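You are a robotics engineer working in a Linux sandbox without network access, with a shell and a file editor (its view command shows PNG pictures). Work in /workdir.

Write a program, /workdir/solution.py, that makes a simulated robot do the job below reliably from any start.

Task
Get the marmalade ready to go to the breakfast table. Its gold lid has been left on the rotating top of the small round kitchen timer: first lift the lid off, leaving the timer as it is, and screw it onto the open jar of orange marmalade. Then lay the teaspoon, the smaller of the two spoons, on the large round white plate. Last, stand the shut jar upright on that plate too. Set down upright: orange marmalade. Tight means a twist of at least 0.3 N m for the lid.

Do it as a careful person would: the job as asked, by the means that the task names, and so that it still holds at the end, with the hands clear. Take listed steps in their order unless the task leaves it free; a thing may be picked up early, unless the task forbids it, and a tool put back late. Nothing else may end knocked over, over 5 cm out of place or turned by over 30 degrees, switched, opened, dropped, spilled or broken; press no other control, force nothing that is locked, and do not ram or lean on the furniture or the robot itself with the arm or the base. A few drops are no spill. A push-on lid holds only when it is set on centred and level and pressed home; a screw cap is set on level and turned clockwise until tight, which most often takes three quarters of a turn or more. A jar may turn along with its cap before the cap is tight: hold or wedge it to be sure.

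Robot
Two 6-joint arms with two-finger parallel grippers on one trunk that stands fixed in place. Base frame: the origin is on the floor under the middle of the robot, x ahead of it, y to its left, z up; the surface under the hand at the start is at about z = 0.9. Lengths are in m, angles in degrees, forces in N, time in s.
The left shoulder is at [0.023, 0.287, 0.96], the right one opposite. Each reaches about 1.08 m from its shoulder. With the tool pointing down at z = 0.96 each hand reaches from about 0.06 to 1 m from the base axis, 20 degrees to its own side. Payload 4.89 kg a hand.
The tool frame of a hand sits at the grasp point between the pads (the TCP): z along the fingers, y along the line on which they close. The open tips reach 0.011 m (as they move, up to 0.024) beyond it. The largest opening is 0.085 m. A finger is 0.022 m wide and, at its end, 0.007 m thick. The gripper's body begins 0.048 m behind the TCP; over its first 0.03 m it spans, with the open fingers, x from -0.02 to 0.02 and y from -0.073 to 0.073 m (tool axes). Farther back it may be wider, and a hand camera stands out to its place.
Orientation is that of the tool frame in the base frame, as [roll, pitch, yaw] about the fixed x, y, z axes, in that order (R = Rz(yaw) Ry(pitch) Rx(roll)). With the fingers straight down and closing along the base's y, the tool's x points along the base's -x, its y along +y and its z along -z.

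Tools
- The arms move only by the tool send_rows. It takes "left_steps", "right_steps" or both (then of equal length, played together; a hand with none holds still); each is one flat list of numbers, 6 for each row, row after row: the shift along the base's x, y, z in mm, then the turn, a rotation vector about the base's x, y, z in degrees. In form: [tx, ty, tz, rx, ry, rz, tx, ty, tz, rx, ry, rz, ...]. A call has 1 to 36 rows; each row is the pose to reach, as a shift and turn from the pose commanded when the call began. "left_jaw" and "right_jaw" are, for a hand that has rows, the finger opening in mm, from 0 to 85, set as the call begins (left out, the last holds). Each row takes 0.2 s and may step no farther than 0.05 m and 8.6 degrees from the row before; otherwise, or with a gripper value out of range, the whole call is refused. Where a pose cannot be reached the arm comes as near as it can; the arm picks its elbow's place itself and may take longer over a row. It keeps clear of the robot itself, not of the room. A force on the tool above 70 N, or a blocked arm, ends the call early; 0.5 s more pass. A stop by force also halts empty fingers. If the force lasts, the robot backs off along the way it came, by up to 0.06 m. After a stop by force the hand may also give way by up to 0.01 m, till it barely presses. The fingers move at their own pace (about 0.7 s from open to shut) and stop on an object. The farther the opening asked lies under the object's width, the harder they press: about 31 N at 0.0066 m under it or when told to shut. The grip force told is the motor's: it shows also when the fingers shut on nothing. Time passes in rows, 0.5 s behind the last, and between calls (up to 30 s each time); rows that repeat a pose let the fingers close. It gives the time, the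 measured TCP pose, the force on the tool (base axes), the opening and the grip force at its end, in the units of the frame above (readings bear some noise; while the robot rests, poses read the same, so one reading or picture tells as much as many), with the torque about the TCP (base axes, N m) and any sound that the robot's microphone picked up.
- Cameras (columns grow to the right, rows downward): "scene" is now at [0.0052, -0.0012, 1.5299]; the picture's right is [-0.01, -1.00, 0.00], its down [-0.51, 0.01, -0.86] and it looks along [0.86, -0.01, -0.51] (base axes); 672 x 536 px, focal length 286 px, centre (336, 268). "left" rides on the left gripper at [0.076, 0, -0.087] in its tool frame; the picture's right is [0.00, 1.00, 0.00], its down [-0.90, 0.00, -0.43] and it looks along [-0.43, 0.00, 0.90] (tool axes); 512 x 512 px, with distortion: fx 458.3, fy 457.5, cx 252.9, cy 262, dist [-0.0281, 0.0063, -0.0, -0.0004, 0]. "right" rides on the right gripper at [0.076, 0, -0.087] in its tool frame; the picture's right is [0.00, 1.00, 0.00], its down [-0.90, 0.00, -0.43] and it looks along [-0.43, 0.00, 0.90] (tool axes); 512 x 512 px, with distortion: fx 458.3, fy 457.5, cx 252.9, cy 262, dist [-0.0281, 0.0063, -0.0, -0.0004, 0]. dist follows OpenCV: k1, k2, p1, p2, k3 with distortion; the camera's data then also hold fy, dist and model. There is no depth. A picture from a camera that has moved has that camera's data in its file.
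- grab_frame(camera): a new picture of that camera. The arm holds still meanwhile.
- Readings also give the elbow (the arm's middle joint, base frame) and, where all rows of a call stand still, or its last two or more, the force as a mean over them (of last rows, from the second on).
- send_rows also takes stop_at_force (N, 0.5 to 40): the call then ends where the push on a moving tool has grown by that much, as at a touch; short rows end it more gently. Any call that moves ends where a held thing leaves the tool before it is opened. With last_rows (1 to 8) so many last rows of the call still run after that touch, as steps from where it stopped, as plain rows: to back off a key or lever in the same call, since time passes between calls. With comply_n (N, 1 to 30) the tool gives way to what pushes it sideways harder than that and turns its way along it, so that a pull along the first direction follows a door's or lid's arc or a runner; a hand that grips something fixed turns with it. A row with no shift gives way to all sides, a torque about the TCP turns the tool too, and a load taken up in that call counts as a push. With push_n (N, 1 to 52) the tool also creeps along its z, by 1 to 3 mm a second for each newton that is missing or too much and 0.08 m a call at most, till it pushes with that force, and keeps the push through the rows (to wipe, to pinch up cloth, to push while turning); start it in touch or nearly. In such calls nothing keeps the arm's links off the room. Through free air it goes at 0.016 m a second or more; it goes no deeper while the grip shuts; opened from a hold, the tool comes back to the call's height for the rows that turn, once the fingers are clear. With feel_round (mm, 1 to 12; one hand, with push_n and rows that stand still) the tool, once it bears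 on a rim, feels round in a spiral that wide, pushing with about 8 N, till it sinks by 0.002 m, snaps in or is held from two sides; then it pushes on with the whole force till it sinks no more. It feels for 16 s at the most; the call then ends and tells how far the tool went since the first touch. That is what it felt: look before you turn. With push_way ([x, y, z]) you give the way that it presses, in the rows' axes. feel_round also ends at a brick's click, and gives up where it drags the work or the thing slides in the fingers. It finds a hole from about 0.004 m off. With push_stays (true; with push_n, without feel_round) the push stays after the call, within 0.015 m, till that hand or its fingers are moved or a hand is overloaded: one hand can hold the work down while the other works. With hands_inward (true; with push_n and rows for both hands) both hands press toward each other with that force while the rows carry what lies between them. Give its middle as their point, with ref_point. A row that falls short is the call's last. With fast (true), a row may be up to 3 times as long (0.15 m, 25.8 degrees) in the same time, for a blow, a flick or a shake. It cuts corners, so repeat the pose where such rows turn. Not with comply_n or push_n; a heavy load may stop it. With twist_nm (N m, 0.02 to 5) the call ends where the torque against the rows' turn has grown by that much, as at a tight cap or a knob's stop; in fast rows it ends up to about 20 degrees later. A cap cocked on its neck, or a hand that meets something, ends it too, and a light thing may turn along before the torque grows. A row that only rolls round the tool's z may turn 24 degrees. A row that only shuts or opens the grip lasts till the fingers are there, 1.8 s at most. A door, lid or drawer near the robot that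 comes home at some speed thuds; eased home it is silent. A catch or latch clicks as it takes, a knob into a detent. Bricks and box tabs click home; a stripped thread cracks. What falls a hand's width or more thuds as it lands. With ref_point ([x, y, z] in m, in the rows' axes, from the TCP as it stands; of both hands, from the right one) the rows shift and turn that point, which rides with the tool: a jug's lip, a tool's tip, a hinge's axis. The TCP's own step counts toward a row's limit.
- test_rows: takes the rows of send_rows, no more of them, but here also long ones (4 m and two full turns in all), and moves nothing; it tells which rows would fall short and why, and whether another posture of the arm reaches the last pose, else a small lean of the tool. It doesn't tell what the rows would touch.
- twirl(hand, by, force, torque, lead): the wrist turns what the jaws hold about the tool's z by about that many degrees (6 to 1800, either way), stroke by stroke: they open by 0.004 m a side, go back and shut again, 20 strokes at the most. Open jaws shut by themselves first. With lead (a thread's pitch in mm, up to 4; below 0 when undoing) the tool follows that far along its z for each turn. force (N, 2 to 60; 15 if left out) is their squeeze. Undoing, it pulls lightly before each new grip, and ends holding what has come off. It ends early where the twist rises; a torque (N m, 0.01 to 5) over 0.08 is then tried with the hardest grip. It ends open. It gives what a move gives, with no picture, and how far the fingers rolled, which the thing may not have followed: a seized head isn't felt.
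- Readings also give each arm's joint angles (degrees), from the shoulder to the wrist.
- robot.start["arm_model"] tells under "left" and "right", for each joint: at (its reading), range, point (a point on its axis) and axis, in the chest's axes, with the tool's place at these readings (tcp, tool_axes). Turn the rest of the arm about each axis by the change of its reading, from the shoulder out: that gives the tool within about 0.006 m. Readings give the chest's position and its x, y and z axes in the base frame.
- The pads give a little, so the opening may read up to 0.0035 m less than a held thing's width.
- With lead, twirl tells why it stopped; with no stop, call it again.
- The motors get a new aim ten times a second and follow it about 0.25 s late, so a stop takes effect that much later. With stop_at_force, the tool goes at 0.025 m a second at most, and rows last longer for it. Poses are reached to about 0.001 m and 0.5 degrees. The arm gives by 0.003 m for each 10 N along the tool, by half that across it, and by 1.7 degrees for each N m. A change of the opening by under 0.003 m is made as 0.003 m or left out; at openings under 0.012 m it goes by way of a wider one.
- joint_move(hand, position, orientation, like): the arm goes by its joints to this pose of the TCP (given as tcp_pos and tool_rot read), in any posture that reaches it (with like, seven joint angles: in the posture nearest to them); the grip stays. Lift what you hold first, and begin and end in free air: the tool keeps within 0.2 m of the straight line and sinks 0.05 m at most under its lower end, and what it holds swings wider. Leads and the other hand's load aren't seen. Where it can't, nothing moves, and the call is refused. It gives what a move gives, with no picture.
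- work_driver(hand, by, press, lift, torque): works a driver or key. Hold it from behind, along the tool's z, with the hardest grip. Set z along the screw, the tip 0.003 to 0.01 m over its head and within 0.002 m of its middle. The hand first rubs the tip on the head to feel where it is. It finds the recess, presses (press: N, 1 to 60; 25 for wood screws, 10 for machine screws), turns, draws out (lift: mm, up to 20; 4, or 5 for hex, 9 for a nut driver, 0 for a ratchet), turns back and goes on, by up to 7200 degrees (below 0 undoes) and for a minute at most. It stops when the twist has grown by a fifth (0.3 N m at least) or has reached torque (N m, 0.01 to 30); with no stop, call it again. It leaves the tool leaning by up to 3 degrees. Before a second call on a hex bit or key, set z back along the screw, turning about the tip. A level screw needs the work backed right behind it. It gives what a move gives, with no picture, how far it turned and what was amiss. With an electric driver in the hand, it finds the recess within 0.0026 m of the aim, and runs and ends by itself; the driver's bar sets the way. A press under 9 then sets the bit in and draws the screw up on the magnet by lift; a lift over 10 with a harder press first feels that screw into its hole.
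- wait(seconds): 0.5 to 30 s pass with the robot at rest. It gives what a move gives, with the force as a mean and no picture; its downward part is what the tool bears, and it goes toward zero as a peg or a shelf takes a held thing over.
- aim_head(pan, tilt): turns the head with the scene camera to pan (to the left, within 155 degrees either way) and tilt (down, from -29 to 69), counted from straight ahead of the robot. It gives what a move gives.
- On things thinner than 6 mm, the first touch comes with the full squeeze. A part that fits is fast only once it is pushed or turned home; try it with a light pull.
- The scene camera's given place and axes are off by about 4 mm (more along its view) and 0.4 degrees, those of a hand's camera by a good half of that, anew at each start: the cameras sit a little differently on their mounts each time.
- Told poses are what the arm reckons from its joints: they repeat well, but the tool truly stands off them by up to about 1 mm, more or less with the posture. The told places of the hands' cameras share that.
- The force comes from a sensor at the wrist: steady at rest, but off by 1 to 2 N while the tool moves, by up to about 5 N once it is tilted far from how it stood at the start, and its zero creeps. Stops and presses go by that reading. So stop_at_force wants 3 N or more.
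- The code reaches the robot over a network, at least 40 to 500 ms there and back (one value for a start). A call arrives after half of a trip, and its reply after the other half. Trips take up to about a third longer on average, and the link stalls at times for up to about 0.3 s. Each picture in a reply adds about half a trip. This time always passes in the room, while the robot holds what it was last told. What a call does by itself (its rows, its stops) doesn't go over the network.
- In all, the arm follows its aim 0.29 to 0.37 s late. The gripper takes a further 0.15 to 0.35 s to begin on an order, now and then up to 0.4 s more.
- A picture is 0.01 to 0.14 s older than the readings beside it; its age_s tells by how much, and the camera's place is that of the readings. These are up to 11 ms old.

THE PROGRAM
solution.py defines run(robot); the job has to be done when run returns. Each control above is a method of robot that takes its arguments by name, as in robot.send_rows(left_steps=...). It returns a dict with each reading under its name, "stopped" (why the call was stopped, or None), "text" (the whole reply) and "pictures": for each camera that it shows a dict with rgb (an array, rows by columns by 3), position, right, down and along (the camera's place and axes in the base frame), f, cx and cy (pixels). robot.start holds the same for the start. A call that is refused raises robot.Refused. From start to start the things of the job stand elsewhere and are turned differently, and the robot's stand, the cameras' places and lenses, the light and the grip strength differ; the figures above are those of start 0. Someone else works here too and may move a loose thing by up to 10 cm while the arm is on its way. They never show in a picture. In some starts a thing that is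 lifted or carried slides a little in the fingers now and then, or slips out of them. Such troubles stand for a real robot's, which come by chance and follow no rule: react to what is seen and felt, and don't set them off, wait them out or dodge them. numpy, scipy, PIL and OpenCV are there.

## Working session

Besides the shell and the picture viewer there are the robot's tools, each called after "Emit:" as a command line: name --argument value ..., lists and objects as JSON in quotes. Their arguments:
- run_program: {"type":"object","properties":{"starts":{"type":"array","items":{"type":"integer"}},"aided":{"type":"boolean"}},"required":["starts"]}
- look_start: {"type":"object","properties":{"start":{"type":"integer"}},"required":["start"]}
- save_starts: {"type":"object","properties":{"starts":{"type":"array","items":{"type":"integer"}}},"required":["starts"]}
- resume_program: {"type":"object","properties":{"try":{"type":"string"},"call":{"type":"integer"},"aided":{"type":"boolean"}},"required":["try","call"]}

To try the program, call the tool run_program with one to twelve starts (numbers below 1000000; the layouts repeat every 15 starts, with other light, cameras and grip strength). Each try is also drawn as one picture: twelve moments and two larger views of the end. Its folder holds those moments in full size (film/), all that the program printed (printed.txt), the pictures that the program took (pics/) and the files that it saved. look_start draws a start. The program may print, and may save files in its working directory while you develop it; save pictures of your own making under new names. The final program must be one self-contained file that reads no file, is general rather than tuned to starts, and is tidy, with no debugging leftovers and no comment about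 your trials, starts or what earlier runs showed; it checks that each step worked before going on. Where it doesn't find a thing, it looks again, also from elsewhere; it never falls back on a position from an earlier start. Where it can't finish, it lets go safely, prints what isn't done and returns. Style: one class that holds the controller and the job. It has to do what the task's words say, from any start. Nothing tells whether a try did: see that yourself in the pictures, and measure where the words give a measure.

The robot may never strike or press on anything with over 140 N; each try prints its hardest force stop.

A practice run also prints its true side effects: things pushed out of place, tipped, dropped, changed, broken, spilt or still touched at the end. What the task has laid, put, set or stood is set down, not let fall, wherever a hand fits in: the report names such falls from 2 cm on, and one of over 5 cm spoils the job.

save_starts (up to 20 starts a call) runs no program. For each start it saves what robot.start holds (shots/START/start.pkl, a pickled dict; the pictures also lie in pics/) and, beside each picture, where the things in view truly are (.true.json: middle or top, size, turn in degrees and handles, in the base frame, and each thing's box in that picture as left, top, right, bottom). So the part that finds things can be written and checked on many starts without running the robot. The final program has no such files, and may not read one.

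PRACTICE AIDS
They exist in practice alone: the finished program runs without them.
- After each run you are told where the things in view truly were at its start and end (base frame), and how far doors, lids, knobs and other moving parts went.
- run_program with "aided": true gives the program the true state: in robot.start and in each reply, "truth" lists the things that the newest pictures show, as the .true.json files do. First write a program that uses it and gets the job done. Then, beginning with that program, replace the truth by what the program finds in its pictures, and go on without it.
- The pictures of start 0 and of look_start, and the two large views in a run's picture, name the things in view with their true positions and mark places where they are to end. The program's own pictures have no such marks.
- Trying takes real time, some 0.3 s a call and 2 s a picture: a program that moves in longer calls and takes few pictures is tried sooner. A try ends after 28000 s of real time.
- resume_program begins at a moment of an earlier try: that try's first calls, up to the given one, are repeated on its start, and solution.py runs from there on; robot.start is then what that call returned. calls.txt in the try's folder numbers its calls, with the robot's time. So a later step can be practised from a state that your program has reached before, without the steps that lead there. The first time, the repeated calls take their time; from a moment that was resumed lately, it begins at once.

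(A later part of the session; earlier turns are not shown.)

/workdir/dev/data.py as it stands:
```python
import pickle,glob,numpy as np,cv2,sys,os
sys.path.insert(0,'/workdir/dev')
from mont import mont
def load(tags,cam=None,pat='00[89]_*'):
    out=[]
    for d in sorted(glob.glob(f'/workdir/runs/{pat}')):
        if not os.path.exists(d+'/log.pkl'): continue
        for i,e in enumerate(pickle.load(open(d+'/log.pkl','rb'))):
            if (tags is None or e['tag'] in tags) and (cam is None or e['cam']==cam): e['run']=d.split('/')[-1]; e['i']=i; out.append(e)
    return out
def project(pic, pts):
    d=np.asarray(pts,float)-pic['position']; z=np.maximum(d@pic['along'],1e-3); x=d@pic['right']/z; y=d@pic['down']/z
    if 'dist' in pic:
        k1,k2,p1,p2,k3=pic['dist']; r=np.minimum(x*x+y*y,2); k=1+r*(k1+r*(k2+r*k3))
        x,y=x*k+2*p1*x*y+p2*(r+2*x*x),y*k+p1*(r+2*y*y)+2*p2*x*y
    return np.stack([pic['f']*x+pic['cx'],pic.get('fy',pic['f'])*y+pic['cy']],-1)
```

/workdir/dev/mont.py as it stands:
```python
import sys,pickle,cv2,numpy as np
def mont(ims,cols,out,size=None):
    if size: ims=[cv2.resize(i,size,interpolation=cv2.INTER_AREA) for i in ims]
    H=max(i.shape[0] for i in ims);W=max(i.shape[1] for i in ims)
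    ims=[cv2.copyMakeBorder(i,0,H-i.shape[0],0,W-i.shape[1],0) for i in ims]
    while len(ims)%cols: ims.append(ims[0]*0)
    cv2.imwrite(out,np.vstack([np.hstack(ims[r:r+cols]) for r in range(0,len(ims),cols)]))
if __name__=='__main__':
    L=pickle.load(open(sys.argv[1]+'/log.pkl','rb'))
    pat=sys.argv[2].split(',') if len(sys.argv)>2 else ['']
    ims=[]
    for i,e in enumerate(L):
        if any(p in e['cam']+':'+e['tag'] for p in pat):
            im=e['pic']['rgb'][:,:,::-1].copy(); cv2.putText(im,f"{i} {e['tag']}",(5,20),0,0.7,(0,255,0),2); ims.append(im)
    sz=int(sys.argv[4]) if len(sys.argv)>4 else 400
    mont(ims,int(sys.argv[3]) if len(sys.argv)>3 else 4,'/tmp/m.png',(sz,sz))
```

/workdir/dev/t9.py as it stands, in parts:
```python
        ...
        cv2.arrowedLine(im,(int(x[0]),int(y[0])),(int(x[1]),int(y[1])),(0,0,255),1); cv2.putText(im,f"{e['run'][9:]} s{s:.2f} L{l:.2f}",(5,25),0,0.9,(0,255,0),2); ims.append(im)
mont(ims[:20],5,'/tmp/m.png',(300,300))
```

```bash
cd /workdir && cut -c1-230 runs/010_start0/trace.txt; echo; grep -vE "truth0" runs/010_start5/trace.txt | sed -n '/tighten_lid/,$p' | cut -c1-200
```

```text
      truth0 orange marmalade jar [0.6, -0.013, 0.951] 6.0
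      truth0 teaspoon [0.561, -0.205, 0.907] -109.0
      truth0 dinner plate [0.85, -0.04, 0.912] -90.0
      truth0 kitchen timer [0.619, 0.137, 0.917] -70.0
      truth0 lid [0.619, 0.137, 0.964] -70.0
      truth0 cutlery drawer [0.709, 0.15, 0.754] None
      truth0 cereal bowl [0.915, 0.215, 0.934] -90.0
      truth0 mug [0.84, -0.37, 0.947] -125.0
      truth0 tumbler [0.7, -0.57, 0.946] -90.0
0.59 #6 pic1 spot_mouth -> [0.6009, -0.0185, 1.003]
0.65 0.80 0.74 #12 pic4 pinpoint -> [0.6, -0.0146, 1.003]
      truth0 utensil drawer [0.708, 0.15, 0.6] None
0.78 #16 pic5 still_there -> True
      truth0 spoon [0.855, 0.335, 0.909] -16.0
0.72 #18 pic6 still_there -> True
    #19 t40.6 right {'right_jaw': 0} tcp [0.6001, -0.0157, 0.9383] w 0.0712 F [4.1, 2.8, -0.6] Mz 0.69  
0.53 0.77 0.72 #25 pic9 pinpoint -> [0.6, -0.0145, 1.0033]
#25 pic9 hold_jar -> True
0.33 0.29 0.67 0.67 0.64 0.26 0.24 #29 pic11 spot_lid -> [0.6219, 0.1341, 0.9666]
      truth0 fork [0.875, 0.425, 0.911] 18.0
0.67 0.72 0.73 #35 pic14 pinpoint -> [0.6193, 0.1356, 0.9715]
0.66 #38 pic15 still_there -> True
    #39 t74.9 left {'left_jaw': 0} tcp [0.6195, 0.1356, 0.9808] w 0.0608 F [-0.3, 0.1, 0.5] Mz -0.01  
      truth lid [0.619, 0.137, 1.022] yaw -70.0 tilt 0
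      truth lid [0.599, -0.013, 1.022] yaw -70.0 tilt 0
      truth lid [0.6, -0.013, 1.002] yaw -70.0 tilt 0
    #42 t84.9 left {'stop_at_force': 5} tcp [0.6001, -0.0142, 1.0197] w 0.0608 F [1.3, 0.0, 0.6] Mz 0.03 STOP stopped in row 13 (left hand): the force on the tool changed by as much as was asked; the commanded pose now l 
    #43 t86.2 left {'left_jaw': 76} tcp [0.6001, -0.0142, 1.0197] w 0.0768 F [0.3, -0.4, 0.2] Mz 0.02  
0.67 0.67 0.57 #51 pic18 pinpoint -> [0.6, -0.0145, 1.0096]
#51 pic18 set_lid_on -> True
    #55 t115.1 left {'left_jaw': 0} tcp [0.6002, -0.0144, 1.0186] w 0.0608 F [2.6, 0.4, 2.0] Mz -0.02  
    #72 t133.7 left {'push_n': 6} tcp [0.6001, -0.0141, 1.0162] w 0.0604 F [1.4, 0.9, 3.8] Mz 0.27  
    #73 t134.6 left {'push_n': 6} tcp [0.6003, -0.0144, 1.0161] w 0.0604 F [2.2, 1.6, 5.8] Mz 0.36  
    #74 t135.4 left {'push_n': 6} tcp [0.6004, -0.0142, 1.0159] w 0.0604 F [1.9, 0.0, 5.8] Mz 0.44  
    #75 t136.3 left {'push_n': 6} tcp [0.6008, -0.0142, 1.016] w 0.0604 F [1.3, 0.3, 5.9] Mz 0.51  
    #76 t138.0 left {'left_jaw': 76} tcp [0.6007, -0.0142, 1.0161] w 0.0764 F [-0.2, 0.2, 0.0] Mz 0.0  
#76 pic18 tighten_lid -> True
    #78 t141.8 right {'right_jaw': 85} tcp [0.6002, -0.0158, 0.9383] w 0.0852 F [4.0, 3.2, -0.8] Mz 0.7  
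0.07 0.73 0.15 0.19 #83 pic19 spot_plate -> [0.8392, -0.0417]
      truth0 kettle lid [1.1, -0.274, 1.115] None
      truth0 kettle switch [1.003, -0.326, 0.938] None
      truth0 teapot lid [1.131, 0.096, 1.029] -78.0
      truth0 kettle [1.1, -0.302, 1.014] -90.0
0.93 0.93 0.08 0.08 #85 pic20 spot_plate -> [0.85, -0.0417]
#87 pic21 find_spoons -> ((0.8393,[0.5507, -0.2045],257.0000),(0.8277,[0.3692, -0.0731],169.0000),(0.8244,[0.8352, 0.4122],198.0000),(0.7361,[0.3152, 0.0203],84.0000),(0.7265,[0.3752, 0.2478],91.0000))
#89 pic22 find_spoons -> ((1.2324,[0.5588, -0.2087],252.0000),(0.4734,[0.4919, -0.2549],270.0000),(0.4600,[0.4912, -0.3119],91.0000))
#89 pic22 spot_spoon -> [0.5588, -0.2087, 252.0]
#91 pic23 find_spoons -> ((1.1531,[0.5618, -0.2072],252.0000))
#91 pic23 spot_spoon -> [0.5618, -0.2072, 252.0]
      truth0 food cupboard door [0.524, -0.351, 0.503] None
    #94 t185.1 right {'stop_at_force': 4} tcp [0.5649, -0.1996, 0.9234] w 0.0296 F [-0.6, 0.2, 0.7] Mz -0.01 STOP stopped in row 9 (right hand): the force on the tool changed by as much as was asked; the commanded pose now l 
      truth teaspoon [0.563, -0.206, 0.907] yaw -109.0 tilt 2
    #97 t188.3 right {'right_jaw': 0} tcp [0.5649, -0.1997, 0.9245] w 0.0068 F [-0.4, 0.2, -0.3] Mz -0.01  
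#97 pic24 pick_spoon -> True
      truth teaspoon [0.562, -0.206, 0.949] yaw -109.0 tilt 2
      truth teaspoon [0.725, -0.122, 0.949] yaw -68.0 tilt 2
      truth0 kettle base [1.1, -0.27, 0.911] -90.0
      truth mug [1.0, -0.468, 0.947] yaw -90.0 tilt 0
      truth teaspoon [0.816, -0.074, 0.949] yaw -45.0 tilt 3
      truth mug [0.84, -0.37, 0.947] yaw -125.0 tilt 0
      truth0 teapot [1.13, 0.1, 0.959] -78.0
      truth0 kettle base cord [1.19, -0.108, 0.927] None
0.64 0.64 0.07 0.11 #101 pic25 spot_plate -> [0.8384, -0.0408]
#101 pic25 plate_shift -> [0.0, 0.0]
      truth teaspoon [0.816, -0.074, 0.915] yaw -45.0 tilt 3
    #102 t207.5 right {'stop_at_force': 3} tcp [0.8113, -0.069, 0.9327] w 0.0068 F [0.0, 0.2, 0.3] Mz -0.04 STOP stopped in row 19 (right hand): the force on the tool changed by as much as was asked; the commanded pose now  
0.61 0.62 0.08 0.13 #103 pic26 spot_plate -> [0.8384, -0.0408]
#103 pic26 plate_shift -> [0.0, 0.0]
      truth teaspoon [0.817, -0.072, 0.914] yaw -45.0 tilt 13
    #104 t209.1 right {'right_jaw': 30} tcp [0.8113, -0.069, 0.9327] w 0.03 F [-0.5, 0.1, 0.1] Mz -0.02  
#104 pic26 spoon_step -> False
0.07 0.73 0.15 0.18 #108 pic27 spot_plate -> [0.8392, -0.0417]
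0.93 0.93 0.08 0.07 #110 pic28 spot_plate -> [0.8492, -0.0417]
#112 pic29 find_spoons -> ((0.9853,[0.8182, -0.0757],317.0000),(0.4101,[0.7207, -0.057],273.0000),(0.2153,[0.7632, -0.1429],144.0000))
#112 pic29 spot_spoon -> [0.8182, -0.0757, 317.0]
#112 pic29 jar_spot -> ([0.016, 0.018],0.0189)
#112 pic29 spoon_step -> True
0.06 0.73 0.15 0.18 #114 pic30 spot_plate -> [0.8392, -0.0417]
0.91 0.91 0.06 0.06 #116 pic31 spot_plate -> [0.85, -0.0425]
0.16 0.19 0.19 0.30 0.59 0.59 0.59 #118 pic32 spot_lid -> [0.6, -0.0146, 1.0069]
#118 pic32 find_jar -> [0.6002, -0.0147, 1.0065]
#120 pic33 find_spoons -> ((1.3375,[0.8202, -0.0778],316.0000),(0.3795,[0.7703, -0.033],141.0000),(0.2333,[0.7204, -0.0699],273.0000))
#120 pic33 spot_spoon -> [0.8202, -0.0778, 316.0]
#120 pic33 jar_spot -> ([0.016, 0.018],0.0189)
0.38     #125 t251.3 left {'left_jaw': 65} tcp [0.6006, -0.0141, 0.9696] w 0.0708 F [1.0, 0.9, 2.2] Mz -0.13  
      truth orange marmalade jar [0.6, -0.014, 0.984] yaw 6.0 tilt 0
      truth lid [0.6, -0.014, 1.032] yaw 27.0 tilt 0
#126 pic34 pick_jar -> True
      truth orange marmalade jar [0.779, -0.02, 0.982] yaw 11.0 tilt 1
      truth lid [0.779, -0.021, 1.03] yaw 32.0 tilt 1
      truth orange marmalade jar [0.864, -0.024, 0.982] yaw 11.0 tilt 1
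      truth lid [0.864, -0.024, 1.03] yaw 32.0 tilt 1
0.59 0.59 0.18 0.14 #129 pic35 spot_plate -> [0.8367, -0.0417]
#129 pic35 plate_shift -> [0.0, 0.0]
      truth orange marmalade jar [0.864, -0.024, 0.958] yaw 11.0 tilt 1
      truth lid [0.864, -0.024, 1.006] yaw 32.0 tilt 1
    #130 t270.1 left {'stop_at_force': 7} tcp [0.8652, -0.0246, 0.9778] w 0.0696 F [1.0, 1.4, -2.5] Mz -0.14 STOP stopped in row 16 (left hand): the force on the tool changed by as much as was asked; the commanded pose now l 
0.56 0.19 0.56 0.14 #131 pic36 spot_plate -> [0.8359, -0.0425]
#131 pic36 plate_shift -> [0.0, 0.0]
    #132 t271.6 left {'left_jaw': 85} tcp [0.8652, -0.0246, 0.9779] w 0.0852 F [1.2, 1.1, -0.3] Mz -0.16  
#132 pic36 jar_step -> False
0.07 0.70 0.15 0.14 #136 pic37 spot_plate -> [0.8392, -0.0417]
0.91 0.91 0.11 0.07 #138 pic38 spot_plate -> [0.85, -0.0425]
0.14 0.15 0.18 0.21 0.51 0.55 0.55 #140 pic39 spot_lid -> [0.8637, -0.0242, 1.0138]
#140 pic39 find_jar -> [0.8647, -0.0248, 1.0125]
#140 pic39 jar_step -> True
#143 pic40 find_spoons -> ((1.0246,[0.8177, -0.0752],317.0000),(0.4281,[0.7211, -0.0599],274.0000),(0.2449,[0.7679, -0.1452],145.0000))
#143 pic40 spot_spoon -> [0.8177, -0.0752, 317.0]

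#77 pic18 tighten_lid -> True
    #79 t145.5 right {'right_jaw': 85} tcp [0.4837, -0.0844, 0.9381] w 0.0852 F [-0.3, 2.1, -2.6] Mz 0.18  
0.76 0.76 0.18 0.15 #85 pic19 spot_plate -> [0.75, -0.0417]
0.94 0.94 0.05 0.05 #87 pic20 spot_plate -> [0.7516, -0.0425]
#89 pic21 find_spoons -> ((0.7233,[0.334, -0.0779],352.0000),(0.5111,[0.9041, -0.0787],69.0000),(0.5036,[0.794, 0.0912],355.0000),(0.4948,[0.9021, 0.0023],296.0000),(0.4674,[0.8595, -0.1454],36.0000))
#91 pic22 find_spoons -> ((0.1832,[0.9964, -0.2036],186.0000),(0.1724,[0.8551, -0.1291],234.0000),(0.1696,[0.8808, 0.0132],105.0000))
#91 pic22 spot_spoon -> None
#93 pic23 find_spoons -> ((0.3594,[0.7581, 0.0944],173.0000),(0.1892,[0.8811, 0.0169],109.0000),(0.1605,[0.8405, 0.0655],328.0000))
#93 pic23 spot_spoon -> None
#95 pic24 find_spoons -> ((0.1746,[0.8556, 0.0544],319.0000),(0.1316,[0.8816, 0.0136],106.0000),(0.0782,[0.8758, -0.1065],249.0000))
#95 pic24 spot_spoon -> None
      truth mug [0.9, -0.468, 0.947] yaw -90.0 tilt 0
      truth mug [0.74, -0.37, 0.947] yaw -125.0 tilt 0
      truth mug [0.9, -0.468, 0.947] yaw -90.0 tilt 0
#97 pic25 find_spoons -> ((0.7055,[0.9733, -0.256],165.0000),(0.2481,[0.8052, -0.1665],208.0000),(0.2451,[0.8558, -0.1274],234.0000))
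#97 pic25 spot_spoon -> [0.9733, -0.256, 165.0]
      truth kettle lid [1.004, -0.277, 1.115] yaw None tilt None
      truth kettle [1.003, -0.305, 1.014] yaw -91.0 tilt 0
      truth kettle switch [0.906, -0.327, 0.938] yaw None tilt None
      truth mug [0.74, -0.37, 0.947] yaw -125.0 tilt 0
      truth mug [0.9, -0.468, 0.947] yaw -90.0 tilt 0
      truth mug [0.74, -0.37, 0.947] yaw -125.0 tilt 0
#99 pic26 find_spoons -> ()
#99 pic26 spot_spoon -> None
#99 pic26 pick_spoon -> False
#99 pic26 spoon_step -> False
      truth mug [0.9, -0.468, 0.947] yaw -90.0 tilt 0
      truth mug [0.74, -0.37, 0.947] yaw -125.0 tilt 0
0.76 0.76 0.17 0.15 #102 pic27 spot_plate -> [0.75, -0.0417]
0.94 0.94 0.05 0.05 #104 pic28 spot_plate -> [0.7517, -0.0425]
      truth mug [0.9, -0.468, 0.947] yaw -90.0 tilt 0
      truth mug [0.74, -0.37, 0.947] yaw -125.0 tilt 0
      truth mug [0.9, -0.468, 0.947] yaw -90.0 tilt 0
#106 pic29 find_spoons -> ((0.2274,[1.0331, -0.1803],190.0000),(0.1785,[1.0185, -0.2595],9.0000))
#106 pic29 spot_spoon -> None
      truth mug [0.74, -0.37, 0.947] yaw -125.0 tilt 0
#108 pic30 find_spoons -> ((0.7273,[0.3346, -0.0778],352.0000),(0.6179,[0.828, 0.445],25.0000),(0.5085,[0.9039, -0.0777],69.0000),(0.4994,[0.738, -0.1758],172.0000),(0.4940,[0.8595, -0.1454],36.0000))
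#110 pic31 find_spoons -> ((0.2014,[0.8785, 0.31],171.0000))
#110 pic31 spot_spoon -> None
#112 pic32 find_spoons -> ((0.1755,[0.8902, -0.0379],276.0000),(0.1579,[0.8553, -0.1291],234.0000),(0.1165,[0.9925, -0.2089],189.0000))
#112 pic32 spot_spoon -> None
      truth mug [0.9, -0.468, 0.947] yaw -90.0 tilt 0
      truth mug [0.74, -0.37, 0.947] yaw -125.0 tilt 0
      truth mug [0.9, -0.468, 0.947] yaw -90.0 tilt 0
#114 pic33 find_spoons -> ((0.3743,[0.6654, -0.1448],313.0000),(0.2294,[0.8223, -0.1571],215.0000),(0.1333,[0.7477, -0.178],184.0000))
#114 pic33 spot_spoon -> None
      truth mug [0.74, -0.37, 0.947] yaw -125.0 tilt 0
      truth mug [0.9, -0.468, 0.947] yaw -90.0 tilt 0
      truth mug [0.74, -0.37, 0.947] yaw -125.0 tilt 0
      truth mug [0.9, -0.468, 0.947] yaw -90.0 tilt 0
#116 pic34 find_spoons -> ((0.7113,[0.9729, -0.2571],164.0000),(0.2785,[0.7998, -0.1693],206.0000),(0.2544,[0.854, -0.1298],233.0000))
#116 pic34 spot_spoon -> [0.9729, -0.2571, 164.0]
      truth kettle switch [0.906, -0.325, 0.938] yaw None tilt None
      truth mug [0.74, -0.37, 0.947] yaw -125.0 tilt 0
      truth mug [0.9, -0.468, 0.947] yaw -90.0 tilt 0
      truth mug [0.74, -0.37, 0.947] yaw -125.0 tilt 0
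#118 pic35 find_spoons -> ()
#118 pic35 spot_spoon -> None
#118 pic35 pick_spoon -> False
#118 pic35 spoon_step -> False
      truth kettle switch [0.906, -0.328, 0.938] yaw None tilt None
      truth mug [0.9, -0.468, 0.947] yaw -90.0 tilt 0
      truth mug [0.74, -0.37, 0.947] yaw -125.0 tilt 0
0.76 0.76 0.17 0.15 #121 pic36 spot_plate -> [0.75, -0.0417]
0.94 0.94 0.05 0.05 #123 pic37 spot_plate -> [0.7517, -0.0425]
      truth mug [0.9, -0.468, 0.947] yaw -90.0 tilt 0
      truth mug [0.74, -0.37, 0.947] yaw -125.0 tilt 0
      truth mug [0.9, -0.468, 0.947] yaw -90.0 tilt 0
#125 pic38 find_spoons -> ((0.0998,[0.9466, -0.3088],129.0000))
#125 pic38 spot_spoon -> None
      truth mug [0.74, -0.37, 0.947] yaw -125.0 tilt 0
#127 pic39 find_spoons -> ((0.7098,[0.334, -0.0779],352.0000),(0.5623,[0.8258, 0.4454],25.0000),(0.5610,[0.8996, -0.0898],64.0000),(0.5145,[0.735, -0.1753],172.0000),(0.5112,[0.794, 0.0911],357.0000))
#129 pic40 find_spoons -> ((0.3211,[0.8328, 0.5354],244.0000))
#129 pic40 spot_spoon -> None
      truth mug [0.9, -0.468, 0.947] yaw -90.0 tilt 0
      truth mug [0.74, -0.37, 0.947] yaw -125.0 tilt 0
      truth mug [0.9, -0.468, 0.947] yaw -90.0 tilt 0
#131 pic41 find_spoons -> ((0.1892,[0.8838, 0.0084],103.0000),(0.1521,[0.8487, -0.1364],230.0000),(0.1432,[0.9967, -0.2078],186.0000))
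#131 pic41 spot_spoon -> None
      truth mug [0.74, -0.37, 0.947] yaw -125.0 tilt 0
      truth mug [0.9, -0.468, 0.947] yaw -90.0 tilt 0
      truth mug [0.74, -0.37, 0.947] yaw -125.0 tilt 0
      truth mug [0.9, -0.468, 0.947] yaw -90.0 tilt 0
#133 pic42 find_spoons -> ((0.3598,[0.6429, -0.1183],299.0000),(0.2950,[0.669, -0.1469],146.0000),(0.1453,[0.7393, -0.1778],181.0000))
#133 pic42 spot_spoon -> None
#135 pic43 find_spoons -> ((0.3393,[0.7581, 0.0941],173.0000),(0.1862,[0.8804, 0.0153],110.0000),(0.1683,[0.8516, 0.0563],323.0000))
#135 pic43 spot_spoon -> None
#137 pic44 find_spoons -> ((1.0692,[0.565, -0.1062],271.0000),(0.3770,[0.626, -0.0123],250.0000),(0.2051,[0.6223, -0.0592],271.0000))
#137 pic44 spot_spoon -> [0.565, -0.1062, 271.0]
      truth mug [0.74, -0.37, 0.947] yaw -125.0 tilt 0
0.17 0.20 0.31 0.36 0.59 0.59 0.58 #140 pic45 spot_lid -> [0.4843, -0.0847, 1.0056]
#140 pic45 find_jar -> [0.484, -0.0844, 1.0065]
0.36     #144 t304.2 left {'stop_at_force': 4} tcp [0.4856, -0.0851, 0.9709] w 0.0852 F [-1.0, 1.8, -1.0] Mz -0.01 STOP stopped in row 24 (left hand): the force on the tool changed by as much as was a
    #145 t305.7 left {'left_jaw': 65} tcp [0.4856, -0.085, 0.9709] w 0.0704 F [-0.3, 0.8, -1.4] Mz -0.01  
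      truth orange marmalade jar [0.484, -0.084, 0.963] yaw -122.0 tilt 0
      truth lid [0.484, -0.084, 1.011] yaw -51.0 tilt 0
#146 pic46 pick_jar -> True
      truth orange marmalade jar [0.485, -0.055, 0.952] yaw -128.0 tilt 0
      truth lid [0.485, -0.055, 1.0] yaw -58.0 tilt 0
    #147 t309.8 left {'stop_at_force': 6} tcp [0.4848, -0.0536, 0.984] w 0.0696 F [-0.5, 1.9, 1.5] Mz 0.0 STOP stopped in row 8 (left hand): the force on the tool changed by as much as was asked; the 
    #148 t311.0 left {'stop_at_force': 7} tcp [0.4848, -0.0536, 0.9839] w 0.0696 F [0.6, 0.9, -1.2] Mz -0.07 STOP stopped in row 3 (left hand): the force on the tool changed by as much as was asked; t
    #149 t312.3 left {'left_jaw': 85} tcp [0.4851, -0.0541, 0.984] w 0.0852 F [0.1, 1.1, -2.0] Mz -0.07  
#151 pic46 move_jar_aside -> None
#151 pic46 pick_spoon -> False
#151 pic46 spoon_step -> False
0.76 0.76 0.17 0.15 #153 pic47 spot_plate -> [0.75, -0.0417]
0.94 0.94 0.06 0.06 #155 pic48 spot_plate -> [0.7516, -0.0425]
#157 pic49 find_spoons -> ((1.1705,[0.5664, -0.1092],272.0000),(0.3552,[0.6278, -0.0104],253.0000),(0.2138,[0.6231, -0.0571],271.0000))
#157 pic49 spot_spoon -> [0.5664, -0.1092, 272.0]
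0.18 0.20 0.31 0.37 0.59 0.59 0.58 #160 pic50 spot_lid -> [0.4859, -0.0561, 1.0056]
#160 pic50 find_jar -> [0.4856, -0.0558, 1.0065]
0.36     #165 t345.6 left {'left_jaw': 65} tcp [0.4876, -0.0585, 0.972] w 0.0704 F [0.0, 2.4, -1.5] Mz -0.05  
      truth orange marmalade jar [0.485, -0.056, 0.963] yaw -128.0 tilt 0
      truth lid [0.485, -0.056, 1.011] yaw -57.0 tilt 0
#166 pic51 pick_jar -> True
      truth orange marmalade jar [0.484, 0.015, 0.963] yaw -128.0 tilt 0
      truth lid [0.483, 0.015, 1.011] yaw -57.0 tilt 0
      truth orange marmalade jar [0.483, 0.016, 0.952] yaw -128.0 tilt 0
      truth lid [0.483, 0.016, 1.0] yaw -57.0 tilt 0
    #168 t353.9 left {'stop_at_force': 7} tcp [0.4863, 0.0134, 0.9719] w 0.0704 F [0.1, 1.0, -6.1] Mz 0.0 STOP stopped in row 9 (left hand): the force on the tool changed by as much as was asked; the 
    #169 t355.2 left {'left_jaw': 85} tcp [0.4863, 0.0134, 0.972] w 0.0852 F [0.0, 0.7, -2.1] Mz -0.01  
#171 pic51 move_jar_aside -> None
#171 pic51 pick_spoon -> False
#171 pic51 spoon_step -> False
0.76 0.76 0.18 0.15 #173 pic52 spot_plate -> [0.75, -0.0417]
0.94 0.94 0.04 0.04 #175 pic53 spot_plate -> [0.7517, -0.0425]
#177 pic54 find_spoons -> ((1.1924,[0.5653, -0.1068],271.0000),(0.3683,[0.6353, 0.0103],244.0000),(0.2957,[0.6212, -0.0496],266.0000))
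#177 pic54 spot_spoon -> [0.5653, -0.1068, 271.0]
#179 pic55 find_spoons -> ((1.1630,[0.5676, -0.1055],272.0000))
#179 pic55 spot_spoon -> [0.5676, -0.1055, 272.0]
    #182 t384.6 right {'stop_at_force': 4} tcp [0.5661, -0.097, 0.9235] w 0.0304 F [-0.2, 0.0, 0.6] Mz 0.0 STOP stopped in row 9 (right hand): the force on the tool changed by as much as was asked; th
    #185 t387.8 right {'right_jaw': 0} tcp [0.566, -0.0969, 0.9245] w 0.0068 F [-0.7, -0.1, 0.3] Mz -0.02  
#185 pic56 pick_spoon -> True
      truth teaspoon [0.566, -0.103, 0.949] yaw -89.0 tilt 0
      truth teaspoon [0.719, -0.075, 0.949] yaw -42.0 tilt 1
0.66 0.66 0.12 0.12 #188 pic57 spot_plate -> [0.7483, -0.0409]
#188 pic57 plate_shift -> [0.0, 0.0]
      truth teaspoon [0.719, -0.075, 0.915] yaw -42.0 tilt 2
    #189 t401.6 right {'stop_at_force': 3} tcp [0.7146, -0.071, 0.9324] w 0.0068 F [0.6, 0.5, 0.9] Mz -0.04 STOP stopped in row 20 (right hand): the force on the tool changed by as much as was asked; 
0.67 0.67 0.04 0.12 #190 pic58 spot_plate -> [0.7491, -0.0417]
#190 pic58 plate_shift -> [0.0, 0.0]
      truth teaspoon [0.721, -0.072, 0.913] yaw -44.0 tilt 13
    #191 t403.3 right {'right_jaw': 30} tcp [0.7146, -0.071, 0.9324] w 0.03 F [0.1, 0.2, 0.1] Mz 0.01  
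#191 pic58 spoon_step -> False
0.76 0.76 0.18 0.16 #195 pic59 spot_plate -> [0.75, -0.0417]
0.94 0.94 0.05 0.05 #197 pic60 spot_plate -> [0.7516, -0.0425]
#199 pic61 find_spoons -> ((0.9928,[0.7248, -0.0756],319.0000),(0.3407,[0.6696, -0.0294],141.0000),(0.2510,[0.6363, -0.1075],124.0000))
#199 pic61 spot_spoon -> [0.7248, -0.0756, 319.0]
#199 pic61 jar_spot -> ([0.016, 0.02],0.0172)
#199 pic61 spoon_step -> True
0.76 0.76 0.18 0.16 #201 pic62 spot_plate -> [0.75, -0.0417]
0.96 0.96 0.07 0.07 #203 pic63 spot_plate -> [0.7508, -0.0408]
0.19 0.20 0.32 0.49 0.57 0.57 0.54 #205 pic64 spot_lid -> [0.4844, 0.0143, 1.0049]
#205 pic64 find_jar -> [0.4838, 0.0148, 1.0065]
#207 pic65 find_spoons -> ((1.2418,[0.7254, -0.0751],319.0000),(0.2650,[0.8093, -0.1678],207.0000),(0.2120,[0.6293, -0.0948],116.0000))
#207 pic65 spot_spoon -> [0.7254, -0.0751, 319.0]
#207 pic65 jar_spot -> ([0.016, 0.02],0.0172)
0.46     #212 t447.5 left {'left_jaw': 65} tcp [0.4851, 0.015, 0.9712] w 0.0716 F [0.6, -0.2, -0.8] Mz 0.03  
      truth orange marmalade jar [0.484, 0.015, 0.986] yaw -128.0 tilt 0
      truth lid [0.484, 0.015, 1.034] yaw -58.0 tilt 0
#213 pic66 pick_jar -> True
      truth orange marmalade jar [0.661, -0.008, 0.986] yaw -128.0 tilt 0
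      truth lid [0.661, -0.008, 1.034] yaw -58.0 tilt 0
      truth orange marmalade jar [0.765, -0.022, 0.985] yaw -128.0 tilt 0
      truth lid [0.765, -0.022, 1.033] yaw -58.0 tilt 0
0.55 0.55 0.17 0.11 #216 pic67 spot_plate -> [0.7475, -0.0433]
#216 pic67 plate_shift -> [0.0, 0.0]
      truth orange marmalade jar [0.765, -0.022, 0.958] yaw -128.0 tilt 0
      truth lid [0.765, -0.022, 1.006] yaw -58.0 tilt 0
    #217 t467.6 left {'stop_at_force': 7} tcp [0.7665, -0.0214, 0.9776] w 0.0716 F [0.5, -0.5, -3.9] Mz 0.05 STOP stopped in row 18 (left hand): the force on the tool changed by as much as was asked; 
0.47 0.16 0.47 0.09 #218 pic68 spot_plate -> [0.7483, -0.045]
#218 pic68 plate_shift -> [0.0, 0.0]
    #219 t469.2 left {'left_jaw': 85} tcp [0.7665, -0.0214, 0.9777] w 0.0852 F [-0.2, -0.3, -1.1] Mz 0.05  
#219 pic68 jar_step -> False
0.71 0.71 0.17 0.16 #223 pic69 spot_plate -> [0.7492, -0.0417]
0.96 0.96 0.12 0.07 #225 pic70 spot_plate -> [0.7508, -0.0409]
0.14 0.17 0.22 0.35 0.35 0.59 0.60 #227 pic71 spot_lid -> [0.7659, -0.0221, 1.0098]
#227 pic71 find_jar -> [0.7645, -0.0212, 1.0125]
#227 pic71 jar_step -> True
#230 pic72 find_spoons -> ((1.0417,[0.7254, -0.0752],319.0000),(0.2796,[0.6363, -0.109],125.0000),(0.1638,[0.6926, -0.1618],328.0000))
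#230 pic72 spot_spoon -> [0.7254, -0.0752, 319.0]
```

View /workdir/runs/010_start5/film.png

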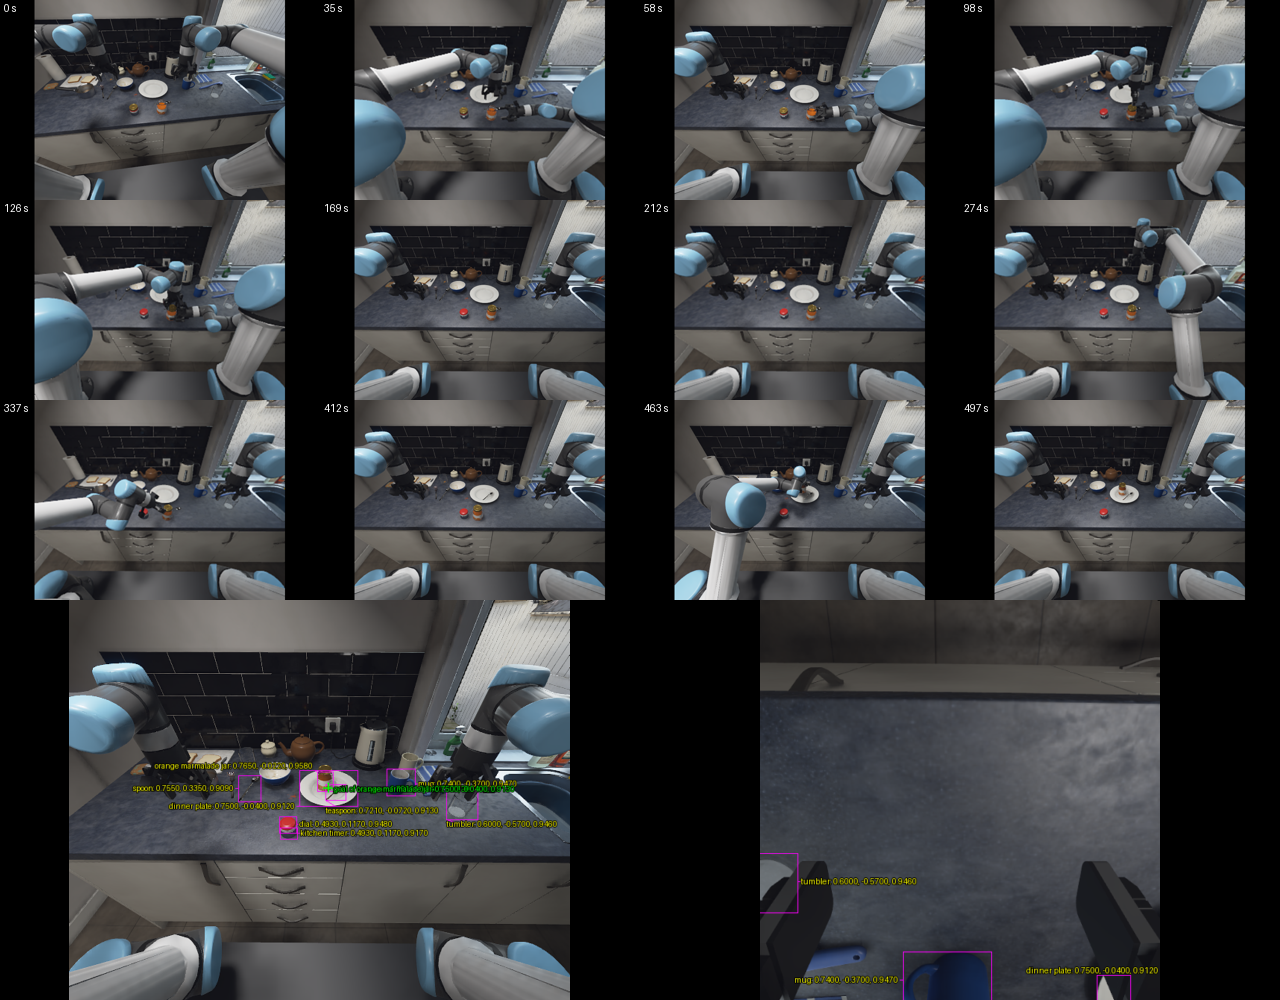

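```bash
cd /workdir && python3 - <<'E'
import sys,pickle; sys.path.insert(0,'dev')
from data import *
L=pickle.load(open('runs/010_start5/log.pkl','rb')); M=pickle.load(open('runs/010_start0/log.pkl','rb'))
ims=[]
for e in (L[25],L[26],L[44],L[46],L[66],M[34]):
    i=e['pic']['rgb'][:,:,::-1].copy(); cv2.putText(i,e['tag'],(5,25),0,0.7,(0,255,0),2); ims.append(i)
mont(ims,3,'/tmp/m.png',(420,420))
E
```

```text
(no output)
```

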